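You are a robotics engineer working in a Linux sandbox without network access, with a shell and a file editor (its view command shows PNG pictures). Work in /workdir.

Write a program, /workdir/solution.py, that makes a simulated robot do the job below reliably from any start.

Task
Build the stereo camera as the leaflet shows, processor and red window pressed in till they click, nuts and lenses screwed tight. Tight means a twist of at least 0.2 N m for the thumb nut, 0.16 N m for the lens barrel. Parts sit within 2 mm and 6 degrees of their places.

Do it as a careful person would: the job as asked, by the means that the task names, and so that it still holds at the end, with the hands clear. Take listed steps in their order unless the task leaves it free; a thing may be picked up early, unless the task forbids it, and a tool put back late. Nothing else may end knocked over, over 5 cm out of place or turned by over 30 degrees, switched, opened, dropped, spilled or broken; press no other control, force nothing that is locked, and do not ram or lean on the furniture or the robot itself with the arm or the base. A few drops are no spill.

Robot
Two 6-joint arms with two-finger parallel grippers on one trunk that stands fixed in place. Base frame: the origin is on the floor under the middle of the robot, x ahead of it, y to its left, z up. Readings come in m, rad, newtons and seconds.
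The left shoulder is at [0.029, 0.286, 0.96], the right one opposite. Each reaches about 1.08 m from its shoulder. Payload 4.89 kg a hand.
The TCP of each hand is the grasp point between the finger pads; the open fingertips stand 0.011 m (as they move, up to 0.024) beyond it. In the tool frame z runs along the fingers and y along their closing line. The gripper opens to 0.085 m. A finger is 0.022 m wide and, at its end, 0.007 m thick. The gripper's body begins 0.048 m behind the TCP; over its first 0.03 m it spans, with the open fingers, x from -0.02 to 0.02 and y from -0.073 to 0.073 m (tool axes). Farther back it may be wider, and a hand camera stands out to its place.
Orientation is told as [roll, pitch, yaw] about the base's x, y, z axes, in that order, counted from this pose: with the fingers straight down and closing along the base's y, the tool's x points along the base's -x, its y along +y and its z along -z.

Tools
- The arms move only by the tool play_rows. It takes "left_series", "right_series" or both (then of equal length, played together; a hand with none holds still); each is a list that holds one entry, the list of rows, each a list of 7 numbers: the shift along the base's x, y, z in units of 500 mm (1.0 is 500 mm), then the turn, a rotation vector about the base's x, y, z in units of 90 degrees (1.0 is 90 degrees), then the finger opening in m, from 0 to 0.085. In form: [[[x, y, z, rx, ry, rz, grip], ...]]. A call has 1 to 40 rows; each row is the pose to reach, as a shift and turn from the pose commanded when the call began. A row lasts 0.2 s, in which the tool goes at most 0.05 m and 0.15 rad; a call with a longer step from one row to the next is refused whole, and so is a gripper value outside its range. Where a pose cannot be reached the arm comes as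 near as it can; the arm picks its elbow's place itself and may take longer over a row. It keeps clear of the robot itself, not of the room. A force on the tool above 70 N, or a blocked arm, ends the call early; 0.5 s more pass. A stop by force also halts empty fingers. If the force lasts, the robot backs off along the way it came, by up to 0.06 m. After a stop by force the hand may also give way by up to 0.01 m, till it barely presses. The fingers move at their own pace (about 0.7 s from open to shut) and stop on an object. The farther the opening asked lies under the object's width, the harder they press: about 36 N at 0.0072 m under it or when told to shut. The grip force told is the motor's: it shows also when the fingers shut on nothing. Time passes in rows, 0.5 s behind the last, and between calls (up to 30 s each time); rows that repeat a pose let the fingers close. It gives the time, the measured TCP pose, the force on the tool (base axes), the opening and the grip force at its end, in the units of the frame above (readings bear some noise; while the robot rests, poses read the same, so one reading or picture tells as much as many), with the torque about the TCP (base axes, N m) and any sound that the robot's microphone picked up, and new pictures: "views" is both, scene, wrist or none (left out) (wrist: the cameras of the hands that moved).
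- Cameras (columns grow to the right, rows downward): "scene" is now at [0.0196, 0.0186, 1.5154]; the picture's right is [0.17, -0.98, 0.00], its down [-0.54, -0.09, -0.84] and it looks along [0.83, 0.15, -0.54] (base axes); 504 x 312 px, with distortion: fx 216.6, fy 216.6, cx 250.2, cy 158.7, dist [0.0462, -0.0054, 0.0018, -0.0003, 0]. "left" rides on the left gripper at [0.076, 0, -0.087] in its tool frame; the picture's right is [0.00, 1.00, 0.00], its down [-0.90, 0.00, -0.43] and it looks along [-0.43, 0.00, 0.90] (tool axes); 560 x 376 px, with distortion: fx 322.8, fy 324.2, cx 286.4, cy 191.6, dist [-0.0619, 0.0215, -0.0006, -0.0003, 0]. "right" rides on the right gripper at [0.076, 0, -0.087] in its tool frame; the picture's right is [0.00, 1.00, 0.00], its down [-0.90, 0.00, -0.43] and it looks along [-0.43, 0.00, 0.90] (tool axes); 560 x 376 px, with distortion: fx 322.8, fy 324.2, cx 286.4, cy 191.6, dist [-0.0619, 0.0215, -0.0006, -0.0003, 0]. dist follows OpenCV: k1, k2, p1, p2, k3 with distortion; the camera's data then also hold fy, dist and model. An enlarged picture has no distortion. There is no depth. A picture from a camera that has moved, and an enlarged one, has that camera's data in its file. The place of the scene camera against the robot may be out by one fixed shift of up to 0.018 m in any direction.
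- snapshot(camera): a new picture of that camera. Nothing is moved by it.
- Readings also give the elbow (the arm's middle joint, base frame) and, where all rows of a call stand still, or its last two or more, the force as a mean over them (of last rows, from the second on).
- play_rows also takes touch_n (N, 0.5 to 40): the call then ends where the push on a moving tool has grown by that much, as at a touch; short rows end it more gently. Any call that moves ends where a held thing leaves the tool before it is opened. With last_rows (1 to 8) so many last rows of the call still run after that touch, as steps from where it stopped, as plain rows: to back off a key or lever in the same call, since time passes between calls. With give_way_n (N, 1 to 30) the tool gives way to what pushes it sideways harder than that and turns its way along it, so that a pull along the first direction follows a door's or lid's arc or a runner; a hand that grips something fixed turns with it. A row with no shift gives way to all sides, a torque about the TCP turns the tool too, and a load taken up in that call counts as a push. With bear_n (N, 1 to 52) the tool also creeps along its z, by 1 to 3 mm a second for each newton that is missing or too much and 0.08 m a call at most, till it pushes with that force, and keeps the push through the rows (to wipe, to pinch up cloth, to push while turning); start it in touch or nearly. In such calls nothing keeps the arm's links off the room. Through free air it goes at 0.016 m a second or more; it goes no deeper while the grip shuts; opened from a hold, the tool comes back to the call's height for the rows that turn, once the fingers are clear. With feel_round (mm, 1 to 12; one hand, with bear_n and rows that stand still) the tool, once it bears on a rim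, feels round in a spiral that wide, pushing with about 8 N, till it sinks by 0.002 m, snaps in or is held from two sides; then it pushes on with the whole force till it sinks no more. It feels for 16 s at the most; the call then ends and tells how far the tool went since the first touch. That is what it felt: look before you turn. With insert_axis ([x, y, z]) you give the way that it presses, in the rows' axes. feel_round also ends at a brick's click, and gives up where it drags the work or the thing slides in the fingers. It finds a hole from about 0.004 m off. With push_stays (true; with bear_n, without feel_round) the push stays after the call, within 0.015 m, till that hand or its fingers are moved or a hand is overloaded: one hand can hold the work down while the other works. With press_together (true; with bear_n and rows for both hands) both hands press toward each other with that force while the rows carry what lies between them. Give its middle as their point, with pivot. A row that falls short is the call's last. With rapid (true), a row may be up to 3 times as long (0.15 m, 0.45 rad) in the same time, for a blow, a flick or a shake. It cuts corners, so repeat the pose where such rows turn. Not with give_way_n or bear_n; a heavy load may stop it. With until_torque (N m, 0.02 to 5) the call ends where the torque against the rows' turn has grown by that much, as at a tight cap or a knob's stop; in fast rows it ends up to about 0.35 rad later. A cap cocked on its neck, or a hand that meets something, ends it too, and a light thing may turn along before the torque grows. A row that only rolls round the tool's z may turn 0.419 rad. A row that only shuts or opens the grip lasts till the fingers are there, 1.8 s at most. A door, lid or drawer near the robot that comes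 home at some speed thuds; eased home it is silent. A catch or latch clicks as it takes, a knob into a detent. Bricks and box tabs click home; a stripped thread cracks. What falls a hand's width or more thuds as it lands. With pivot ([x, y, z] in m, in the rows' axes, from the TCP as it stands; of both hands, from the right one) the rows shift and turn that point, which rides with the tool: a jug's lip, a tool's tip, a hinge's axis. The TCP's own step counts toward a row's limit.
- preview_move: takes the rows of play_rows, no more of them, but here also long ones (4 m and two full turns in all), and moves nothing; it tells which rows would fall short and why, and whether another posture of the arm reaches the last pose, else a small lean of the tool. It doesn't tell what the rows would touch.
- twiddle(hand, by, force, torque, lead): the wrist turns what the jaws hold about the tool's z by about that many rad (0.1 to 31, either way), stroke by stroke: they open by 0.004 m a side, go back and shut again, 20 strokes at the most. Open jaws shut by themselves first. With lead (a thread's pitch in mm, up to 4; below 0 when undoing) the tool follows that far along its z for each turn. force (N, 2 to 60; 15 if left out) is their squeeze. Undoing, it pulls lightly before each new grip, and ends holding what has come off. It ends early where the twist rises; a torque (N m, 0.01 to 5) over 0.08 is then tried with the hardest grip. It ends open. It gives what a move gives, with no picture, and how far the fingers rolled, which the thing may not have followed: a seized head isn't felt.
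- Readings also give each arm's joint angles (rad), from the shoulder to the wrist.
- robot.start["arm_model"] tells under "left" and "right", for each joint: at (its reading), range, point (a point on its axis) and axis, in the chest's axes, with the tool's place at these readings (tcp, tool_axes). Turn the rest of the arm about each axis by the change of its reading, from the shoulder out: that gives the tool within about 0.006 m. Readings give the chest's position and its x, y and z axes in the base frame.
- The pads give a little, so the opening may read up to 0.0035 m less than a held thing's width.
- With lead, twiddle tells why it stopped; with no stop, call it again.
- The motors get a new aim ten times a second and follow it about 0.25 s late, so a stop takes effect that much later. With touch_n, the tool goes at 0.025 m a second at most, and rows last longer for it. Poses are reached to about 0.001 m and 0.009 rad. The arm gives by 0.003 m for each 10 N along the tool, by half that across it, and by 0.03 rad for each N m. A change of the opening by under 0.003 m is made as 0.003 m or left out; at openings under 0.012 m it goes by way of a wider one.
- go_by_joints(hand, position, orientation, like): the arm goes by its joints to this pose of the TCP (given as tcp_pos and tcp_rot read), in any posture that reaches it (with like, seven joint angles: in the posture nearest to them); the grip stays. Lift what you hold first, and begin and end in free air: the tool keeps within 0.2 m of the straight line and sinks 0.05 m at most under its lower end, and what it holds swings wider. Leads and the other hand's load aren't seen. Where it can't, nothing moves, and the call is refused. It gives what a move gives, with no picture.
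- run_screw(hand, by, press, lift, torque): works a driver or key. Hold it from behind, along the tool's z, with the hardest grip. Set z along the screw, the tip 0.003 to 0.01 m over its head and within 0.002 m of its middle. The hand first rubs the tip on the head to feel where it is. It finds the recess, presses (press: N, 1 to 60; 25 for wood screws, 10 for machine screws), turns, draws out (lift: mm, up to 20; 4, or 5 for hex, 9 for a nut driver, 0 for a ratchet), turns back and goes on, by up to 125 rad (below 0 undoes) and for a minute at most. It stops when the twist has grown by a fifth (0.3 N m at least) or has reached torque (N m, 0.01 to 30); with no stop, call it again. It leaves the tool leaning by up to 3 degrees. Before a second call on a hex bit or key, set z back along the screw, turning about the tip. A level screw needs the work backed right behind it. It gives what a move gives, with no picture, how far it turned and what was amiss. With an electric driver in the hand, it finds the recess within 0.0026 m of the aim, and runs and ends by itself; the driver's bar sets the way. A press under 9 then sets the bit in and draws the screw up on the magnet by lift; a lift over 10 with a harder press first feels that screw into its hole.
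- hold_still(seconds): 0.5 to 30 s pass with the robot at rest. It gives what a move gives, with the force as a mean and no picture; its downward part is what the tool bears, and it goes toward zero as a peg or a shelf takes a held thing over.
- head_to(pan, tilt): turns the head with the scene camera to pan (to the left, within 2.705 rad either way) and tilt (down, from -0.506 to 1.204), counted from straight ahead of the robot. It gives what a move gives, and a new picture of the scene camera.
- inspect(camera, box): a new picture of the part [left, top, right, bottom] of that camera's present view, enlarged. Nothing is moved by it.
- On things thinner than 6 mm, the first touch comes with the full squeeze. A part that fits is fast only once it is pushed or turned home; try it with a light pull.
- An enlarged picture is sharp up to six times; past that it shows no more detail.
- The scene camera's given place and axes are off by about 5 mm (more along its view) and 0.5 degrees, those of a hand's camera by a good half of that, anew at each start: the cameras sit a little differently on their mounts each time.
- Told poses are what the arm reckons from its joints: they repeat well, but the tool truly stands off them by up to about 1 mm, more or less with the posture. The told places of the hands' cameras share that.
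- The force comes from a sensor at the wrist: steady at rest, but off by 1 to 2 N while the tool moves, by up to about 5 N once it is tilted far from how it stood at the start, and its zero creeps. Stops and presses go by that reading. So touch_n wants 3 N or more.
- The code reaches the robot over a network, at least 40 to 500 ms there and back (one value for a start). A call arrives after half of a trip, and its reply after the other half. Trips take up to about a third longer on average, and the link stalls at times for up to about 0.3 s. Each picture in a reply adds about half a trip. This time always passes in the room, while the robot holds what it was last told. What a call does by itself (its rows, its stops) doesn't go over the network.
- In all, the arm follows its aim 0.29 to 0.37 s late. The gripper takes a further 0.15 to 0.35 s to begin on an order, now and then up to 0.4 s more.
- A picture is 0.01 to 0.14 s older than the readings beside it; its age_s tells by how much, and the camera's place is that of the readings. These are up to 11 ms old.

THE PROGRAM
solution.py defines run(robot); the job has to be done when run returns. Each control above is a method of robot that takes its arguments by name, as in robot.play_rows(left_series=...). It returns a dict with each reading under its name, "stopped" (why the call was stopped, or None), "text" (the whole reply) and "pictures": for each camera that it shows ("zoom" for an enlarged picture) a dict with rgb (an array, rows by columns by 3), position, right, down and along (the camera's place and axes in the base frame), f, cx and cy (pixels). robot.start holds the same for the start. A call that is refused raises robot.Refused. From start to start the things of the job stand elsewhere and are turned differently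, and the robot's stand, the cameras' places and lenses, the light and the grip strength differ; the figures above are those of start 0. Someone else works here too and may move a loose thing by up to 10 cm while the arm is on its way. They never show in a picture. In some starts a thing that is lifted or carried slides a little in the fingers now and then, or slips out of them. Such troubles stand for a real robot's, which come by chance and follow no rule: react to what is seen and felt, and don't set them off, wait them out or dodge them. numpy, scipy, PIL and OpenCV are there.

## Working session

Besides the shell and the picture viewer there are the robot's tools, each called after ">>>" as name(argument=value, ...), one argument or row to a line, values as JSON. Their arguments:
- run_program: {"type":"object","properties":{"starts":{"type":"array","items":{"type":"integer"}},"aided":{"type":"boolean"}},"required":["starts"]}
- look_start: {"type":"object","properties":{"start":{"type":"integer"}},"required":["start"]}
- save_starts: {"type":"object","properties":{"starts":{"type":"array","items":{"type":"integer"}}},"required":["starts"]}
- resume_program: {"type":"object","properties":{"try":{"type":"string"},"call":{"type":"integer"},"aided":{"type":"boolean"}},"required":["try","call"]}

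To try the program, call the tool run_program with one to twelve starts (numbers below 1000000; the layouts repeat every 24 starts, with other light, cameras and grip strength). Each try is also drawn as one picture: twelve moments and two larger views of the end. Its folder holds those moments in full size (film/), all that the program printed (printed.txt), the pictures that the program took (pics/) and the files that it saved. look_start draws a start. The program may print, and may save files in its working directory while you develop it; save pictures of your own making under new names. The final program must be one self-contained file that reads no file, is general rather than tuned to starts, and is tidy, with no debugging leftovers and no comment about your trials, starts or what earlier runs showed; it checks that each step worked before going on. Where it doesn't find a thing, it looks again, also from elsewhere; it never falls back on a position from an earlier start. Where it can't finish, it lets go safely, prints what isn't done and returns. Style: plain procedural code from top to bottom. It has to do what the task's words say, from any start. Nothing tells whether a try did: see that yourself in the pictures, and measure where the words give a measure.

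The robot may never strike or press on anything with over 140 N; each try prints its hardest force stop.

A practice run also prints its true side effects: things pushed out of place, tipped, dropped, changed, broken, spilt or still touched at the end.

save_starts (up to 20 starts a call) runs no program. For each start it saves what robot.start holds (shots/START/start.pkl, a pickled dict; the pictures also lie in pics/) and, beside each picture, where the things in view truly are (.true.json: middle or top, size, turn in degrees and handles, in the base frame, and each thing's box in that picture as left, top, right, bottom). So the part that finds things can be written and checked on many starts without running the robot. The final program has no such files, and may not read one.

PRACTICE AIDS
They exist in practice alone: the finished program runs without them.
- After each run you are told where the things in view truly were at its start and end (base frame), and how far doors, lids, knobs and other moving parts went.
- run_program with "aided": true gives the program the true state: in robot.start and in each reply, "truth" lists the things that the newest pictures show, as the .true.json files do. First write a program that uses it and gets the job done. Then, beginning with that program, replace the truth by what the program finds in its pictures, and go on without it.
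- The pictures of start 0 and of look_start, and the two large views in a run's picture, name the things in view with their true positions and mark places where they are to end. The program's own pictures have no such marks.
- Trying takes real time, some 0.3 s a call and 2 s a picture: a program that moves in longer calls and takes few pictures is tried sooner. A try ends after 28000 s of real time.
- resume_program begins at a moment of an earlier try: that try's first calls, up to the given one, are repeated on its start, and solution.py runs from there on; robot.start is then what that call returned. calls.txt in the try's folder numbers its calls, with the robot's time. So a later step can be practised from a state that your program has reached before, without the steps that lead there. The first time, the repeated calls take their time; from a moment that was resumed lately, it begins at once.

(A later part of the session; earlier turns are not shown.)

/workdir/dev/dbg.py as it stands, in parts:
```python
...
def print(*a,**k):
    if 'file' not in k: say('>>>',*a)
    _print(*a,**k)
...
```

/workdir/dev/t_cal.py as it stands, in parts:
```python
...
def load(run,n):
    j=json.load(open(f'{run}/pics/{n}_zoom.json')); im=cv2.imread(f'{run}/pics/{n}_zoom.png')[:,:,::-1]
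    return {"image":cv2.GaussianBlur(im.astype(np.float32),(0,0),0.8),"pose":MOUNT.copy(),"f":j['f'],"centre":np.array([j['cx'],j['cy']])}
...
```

View /workdir/pics/leaflet.png

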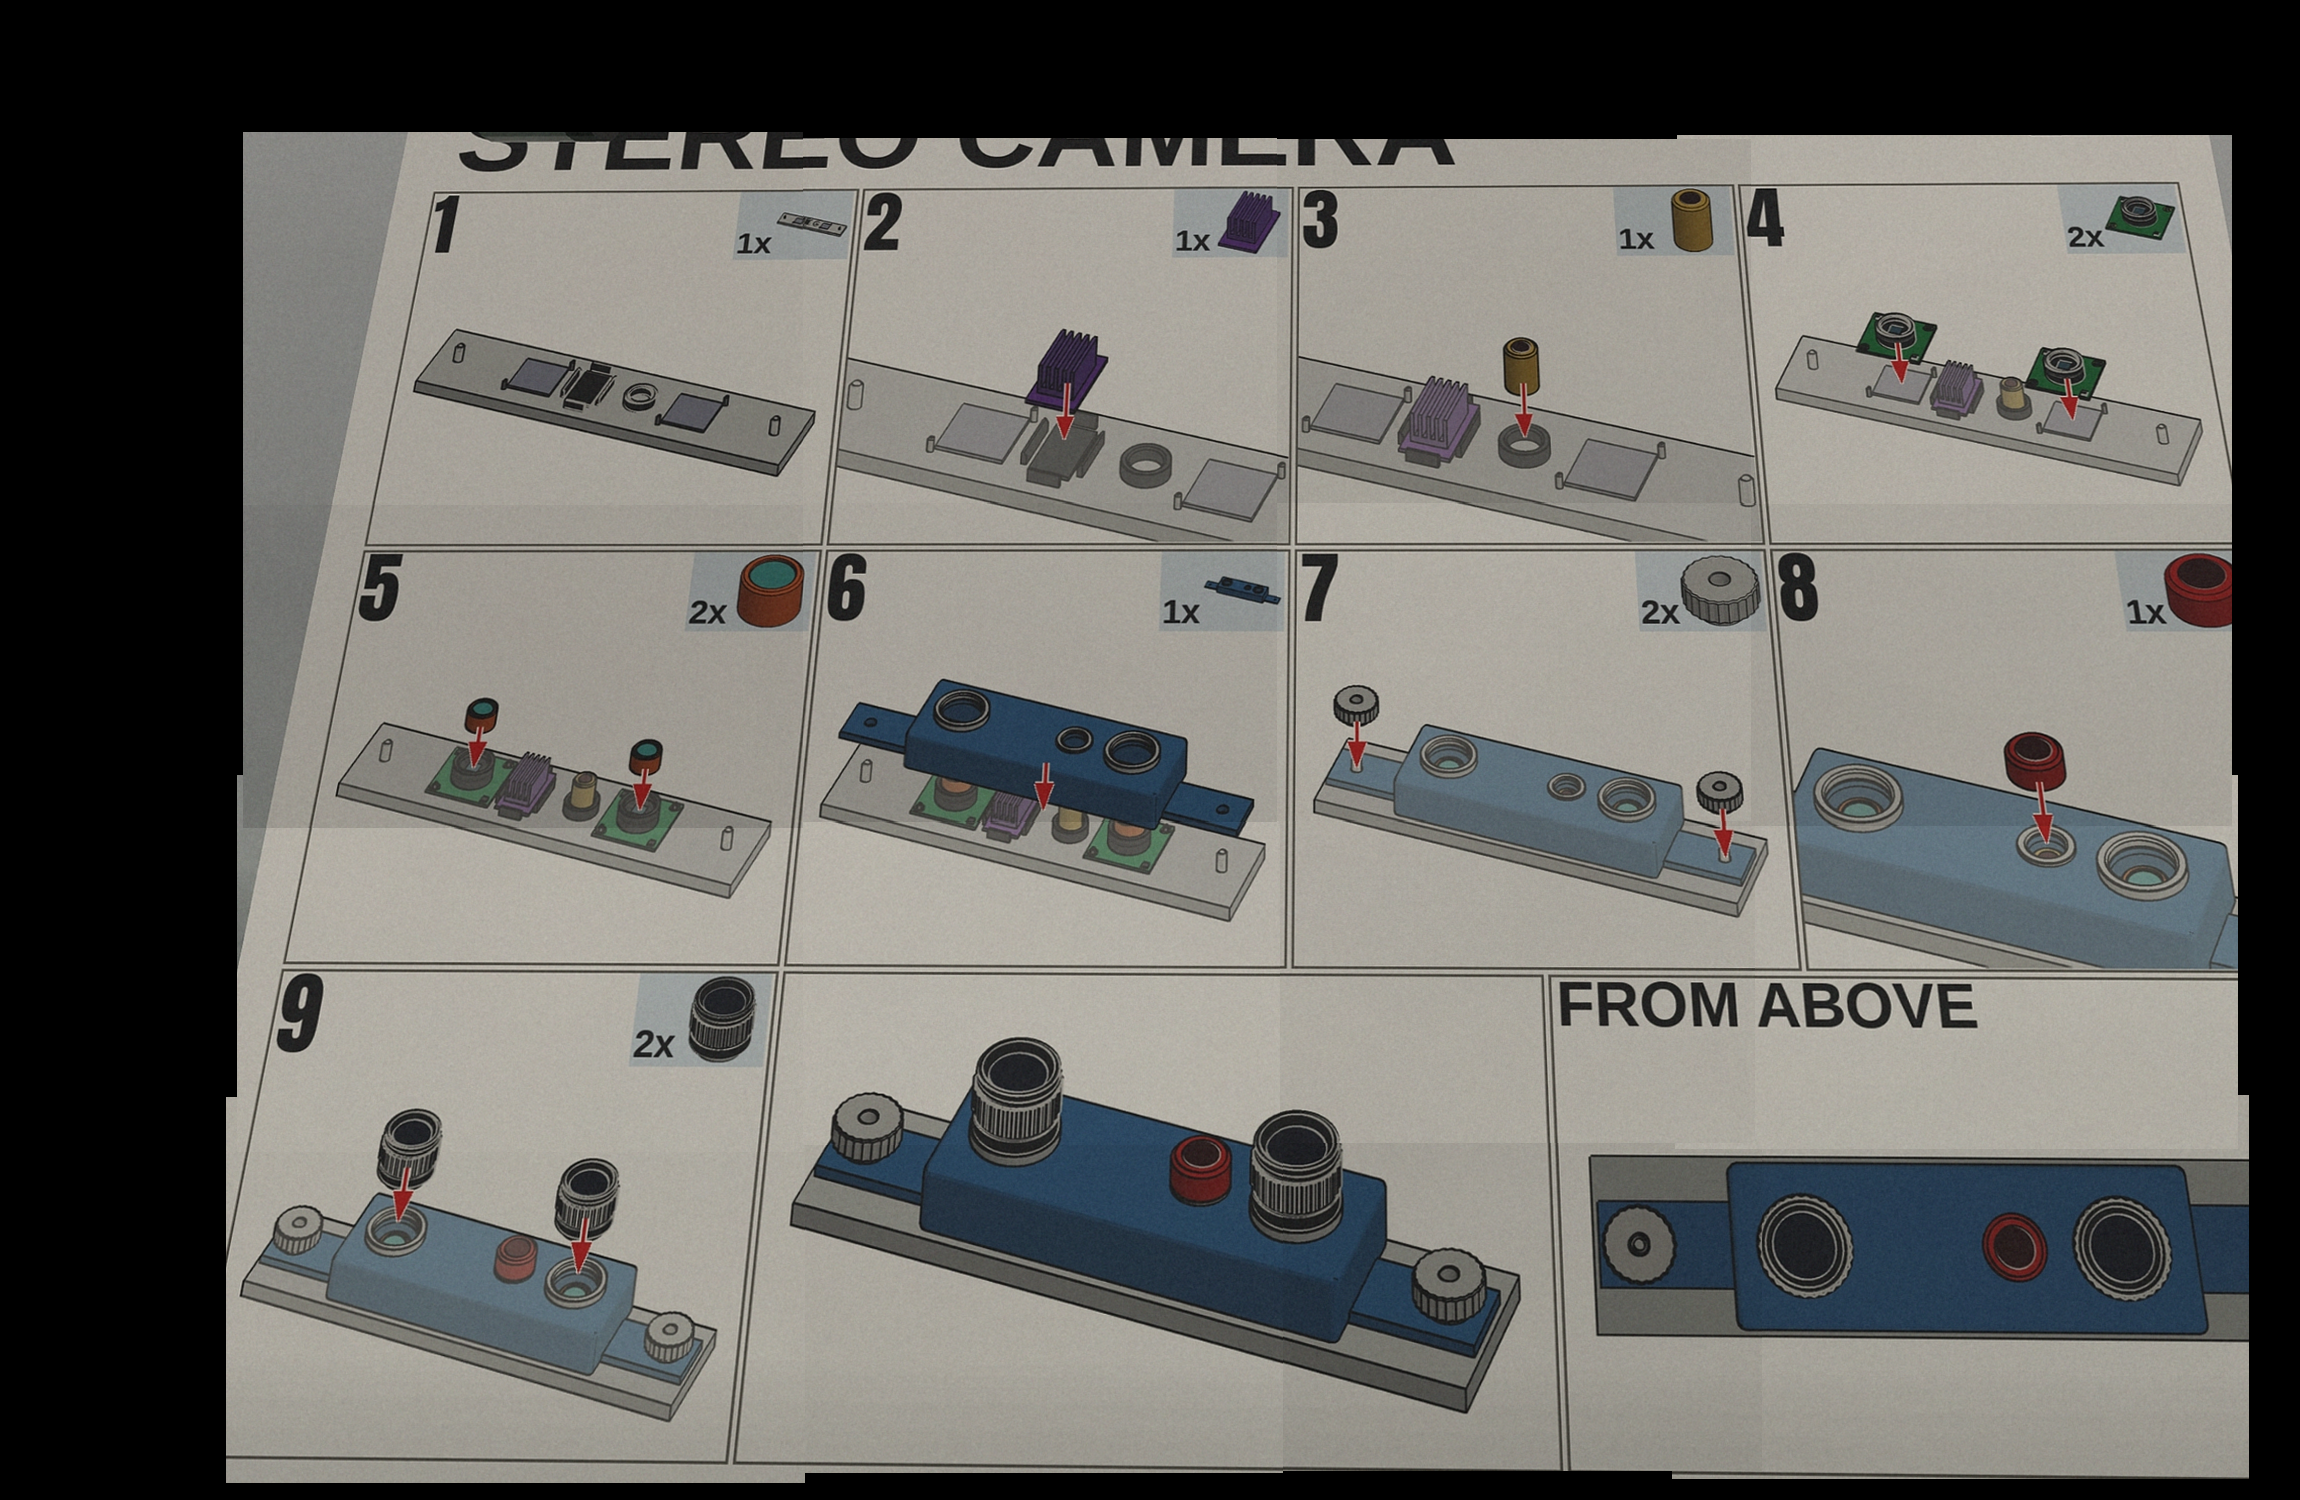

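View /workdir/start0/pics/000_scene.png

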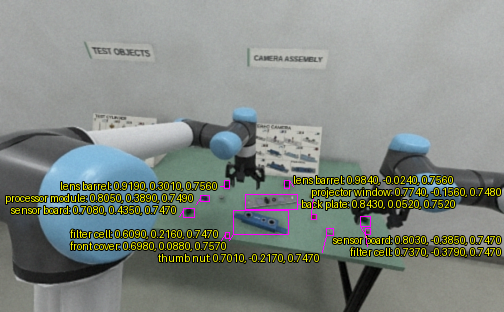

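```bash
cd /workdir && ls pics | head -100; ls shots/0 shots/0/pics; python3 -c "
import json,glob
for f in glob.glob('shots/0/pics/*scene*.true.json'):
    print(json.dumps(json.load(open(f)))[:3500])
"
```

```text
g_barrel.png
g_board.png
g_cell.png
g_cover.png
g_module.png
g_nut.png
g_projector.png
g_window.png
leaflet.png
m1.png
m2.png
m3.png
scenes.png
shots/0:
pics
start.pkl

shots/0/pics:
000_left.json
000_left.png
000_left.true.json
000_right.json
000_right.png
000_right.true.json
000_scene.json
000_scene.png
000_scene.true.json
{"time_s": 0.0, "things": [{"name": "back plate", "centre": [0.843, 0.052, 0.752], "size": [0.258, 0.058, 0.024], "yaw": -71.0, "tilt": 0, "foot_top_z": [0.74, 0.764], "box": [245, 194, 297, 209]}, {"name": "sensor board", "centre": [0.708, 0.435, 0.747], "size": [0.041, 0.041, 0.014], "yaw": 56.0, "tilt": 0, "foot_top_z": [0.74, 0.754], "box": [183, 208, 194, 217]}, {"name": "filter cell", "centre": [0.609, 0.216, 0.747], "size": [0.018, 0.018, 0.014], "yaw": 58.0, "tilt": 0, "foot_top_z": [0.74, 0.754], "box": [225, 232, 229, 238]}, {"name": "sensor board", "centre": [0.803, -0.385, 0.747], "size": [0.041, 0.041, 0.014], "yaw": -24.0, "tilt": 0, "foot_top_z": [0.74, 0.754], "box": [360, 216, 370, 226]}, {"name": "filter cell", "centre": [0.737, -0.379, 0.747], "size": [0.018, 0.018, 0.014], "yaw": -157.0, "tilt": 0, "foot_top_z": [0.74, 0.754], "box": [365, 228, 370, 234]}, {"name": "dot projector", "centre": [0.911, -0.151, 0.752], "size": [0.014, 0.014, 0.024], "yaw": -105.0, "tilt": 0, "foot_top_z": [0.74, 0.764]}, {"name": "front cover", "centre": [0.698, 0.088, 0.757], "size": [0.254, 0.054, 0.035], "yaw": -102.0, "tilt": 0, "foot_top_z": [0.74, 0.775], "box": [233, 210, 288, 234]}, {"name": "processor module", "centre": [0.805, 0.389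, 0.749], "size": [0.022, 0.038, 0.019], "yaw": 160.0, "tilt": 0, "foot_top_z": [0.74, 0.759], "box": [200, 195, 209, 201]}, {"name": "thumb nut", "centre": [0.701, -0.217, 0.747], "size": [0.026, 0.026, 0.015], "yaw": -169.0, "tilt": 0, "foot_top_z": [0.74, 0.755], "box": [326, 228, 333, 235]}, {"name": "projector window", "centre": [0.774, -0.156, 0.748], "size": [0.022, 0.022, 0.016], "yaw": 9.0, "tilt": 0, "foot_top_z": [0.74, 0.756], "box": [311, 214, 316, 219]}, {"name": "lens barrel", "centre": [0.919, 0.301, 0.756], "size": [0.033, 0.033, 0.033], "yaw": -31.0, "tilt": 0, "foot_top_z": [0.74, 0.773], "box": [224, 180, 229, 188]}, {"name": "lens barrel", "centre": [0.984, -0.024, 0.756], "size": [0.033, 0.033, 0.033], "yaw": 130.0, "tilt": 0, "foot_top_z": [0.74, 0.773], "box": [284, 180, 289, 188]}]}
```

```bash
cd /workdir && cat > /tmp/endcheck.py <<'EOF'
import numpy as np
D = {
225:"plate 742 107 752 105;board 728 161 759 105;filter 728 161 768 0;filter 756 55 768 0;cover 742 107 767 105;proc 747 89 762 105;nut 771 -2 762 0;nut 713 216 762 0;win 737 124 786 0;lens 728 160 796 0;lens 756 53 796 0",
226:"plate 816 172 752 -81;board 825 118 759 99;filter 808 227 768 0;board 808 227 759 99;filter 826 117 768 0;cover 816 173 767 -81;proc 813 191 762 99;nut 834 61 762 0;nut 798 284 762 0;win 819 155 786 0;lens 825 118 796 0;lens 807 227 796 0",
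227:"plate 822 9 752 89;board 823 64 759 89;filter 823 64 768 0;board 821 -47 759 89;cover 822 8 767 89;proc 822 -10 762 -91;nut 824 122 762 0;nut 820 -104 762 0;win 823 26 786 0;lens 823 63 796 0;lens 821 -47 796 0",
228:"plate 780 179 752 58;board 810 225 759 -122;filter 809 225 768 0;board 751 132 759 -122;filter 751 132 768 0;proj 790 194 762 0;cover 780 179 767 58;proc 770 163 762 58;nut 840 275 762 0;nut 721 83 762 0;win 790 195 786 0;lens 809 226 796 0;lens 751 133 796 0",
229:"plate 813 66 752 -88;board 815 10 759 92;filter 815 10 768 0;cover 813 66 767 -88;proc 812 85 762 92;nut 817 -47 762 0;nut 809 178 762 0;win 814 48 786 0;lens 811 121 796 0;lens 815 11 796 0",
230:"plate 817 220 752 66;board 794 169 759 -114;filter 841 270 768 0;board 840 270 759 -114;filter 794 169 768 0;cover 817 219 767 66;proc 809 203 762 -115;nut 864 323 762 0;nut 771 117 762 0;win 824 236 786 0;lens 840 270 796 0;lens 795 169 796 0",
231:"plate 773 -142 752 -49;board 737 -101 759 131;filter 737 -100 768 0;board 809 -184 759 -49;cover 773 -142 767 -48;proc 760 -128 762 131;nut 698 -58 762 0;nut 848 -227 762 0;win 785 -156 786 0;lens 736 -101 796 0;lens 810 -184 796 0",
232:"plate 837 161 752 -90;board 837 216 759 -90;filter 837 106 768 0;board 837 106 759 90;filter 838 216 768 0;proj 837 143 762 0;cover 837 162 767 -90;proc 837 180 762 -90;nut 838 274 762 0;nut 837 48 762 0;win 837 144 786 0;lens 837 107 796 0;lens 838 217 796 0",
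233:"plate 763 121 752 -95;board 768 176 759 85;filter 759 66 768 0;cover 764 121 767 -95;proc 765 140 762 85;nut 754 9 762 0;nut 773 234 762 0;win 762 103 786 0;lens 769 176 796 0;lens 759 67 796 0",
234:"plate 808 6 752 89;board 808 61 759 89;filter 808 60 768 0;board 807 -50 759 -91;cover 808 5 767 89;proc 807 -13 762 -91;nut 809 119 762 0;nut 806 -107 762 0;win 808 23 786 0;lens 809 60 796 0;lens 807 -50 796 0",
235:"plate 838 88 752 -89;board 839 33 759 91;filter 839 33 768 0;proj 838 70 762 0;cover 839 88 767 -89;proc 838 107 762 -89;nut 837 201 762 0;nut 840 -25 762 0;win 839 70 786 0;lens 840 33 796 0;lens 838 143 796 0",
236:"plate 788 -61 752 89;board 787 -115 759 -91;filter 787 -115 768 0;board 789 -5 759 89;filter 789 -5 768 0;cover 788 -60 767 89;proc 787 -80 762 89;nut 786 -174 762 0;nut 790 52 762 0;win 788 -42 786 0;lens 788 -5 796 0;lens 787 -115 796 0"}
N={"plate":([0],752),"board":([55,-55],759),"filter":([55,-55],768),"cover":([0],767),"proc":([-19],762),"proj":([18],762),"nut":([113,-113],762),"win":([18],786),"lens":([55,-55],796)}
for s,t in D.items():
    R=[(p.split()[0],*map(float,p.split()[1:])) for p in t.split(';')]
    _,x,y,_,a=R[0]; best=None
    for da in np.linspace(-.5,.5,11):
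        u=np.array([np.cos(np.radians(a+da)),np.sin(np.radians(a+da))])
        e=[min(np.linalg.norm([*(np.array([px-x,py-y])-k*u),pz-N[n][1]]) for k in N[n][0]) for n,px,py,pz,_ in R]
        if best is None or max(e)<max(best): best=e
    ang=max(abs((b-a+per/2)%per-per/2) for n,_,_,_,b in R for m,per in (("board",180),("proc",180),("cover",360)) if n==m)
    print(s,"worst mm %.1f"%max(best),"worst deg",ang,"listed",len(R))
EOF
python3 /tmp/endcheck.py; diff solution.py runs/064_start236/solution.py && echo same; grep -c slipped runs/064_start*/printed.txt
```

```text
225 worst mm 1.1 worst deg 0.0 listed 11
226 worst mm 1.3 worst deg 0.0 listed 12
227 worst mm 1.1 worst deg 0.0 listed 11
228 worst mm 1.1 worst deg 0.0 listed 13
229 worst mm 1.0 worst deg 0.0 listed 10
230 worst mm 1.2 worst deg 1.0 listed 12
231 worst mm 1.0 worst deg 1.0 listed 11
232 worst mm 1.1 worst deg 0.0 listed 13
233 worst mm 1.2 worst deg 0.0 listed 10
234 worst mm 1.1 worst deg 0.0 listed 11
235 worst mm 1.0 worst deg 0.0 listed 11
236 worst mm 1.1 worst deg 0.0 listed 12
same
runs/064_start225/printed.txt:0
runs/064_start226/printed.txt:0
runs/064_start227/printed.txt:4
runs/064_start228/printed.txt:0
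runs/064_start229/printed.txt:0
runs/064_start230/printed.txt:0
runs/064_start231/printed.txt:2
runs/064_start232/printed.txt:0
runs/064_start233/printed.txt:0
runs/064_start234/printed.txt:6
runs/064_start235/printed.txt:1
runs/064_start236/printed.txt:1
```

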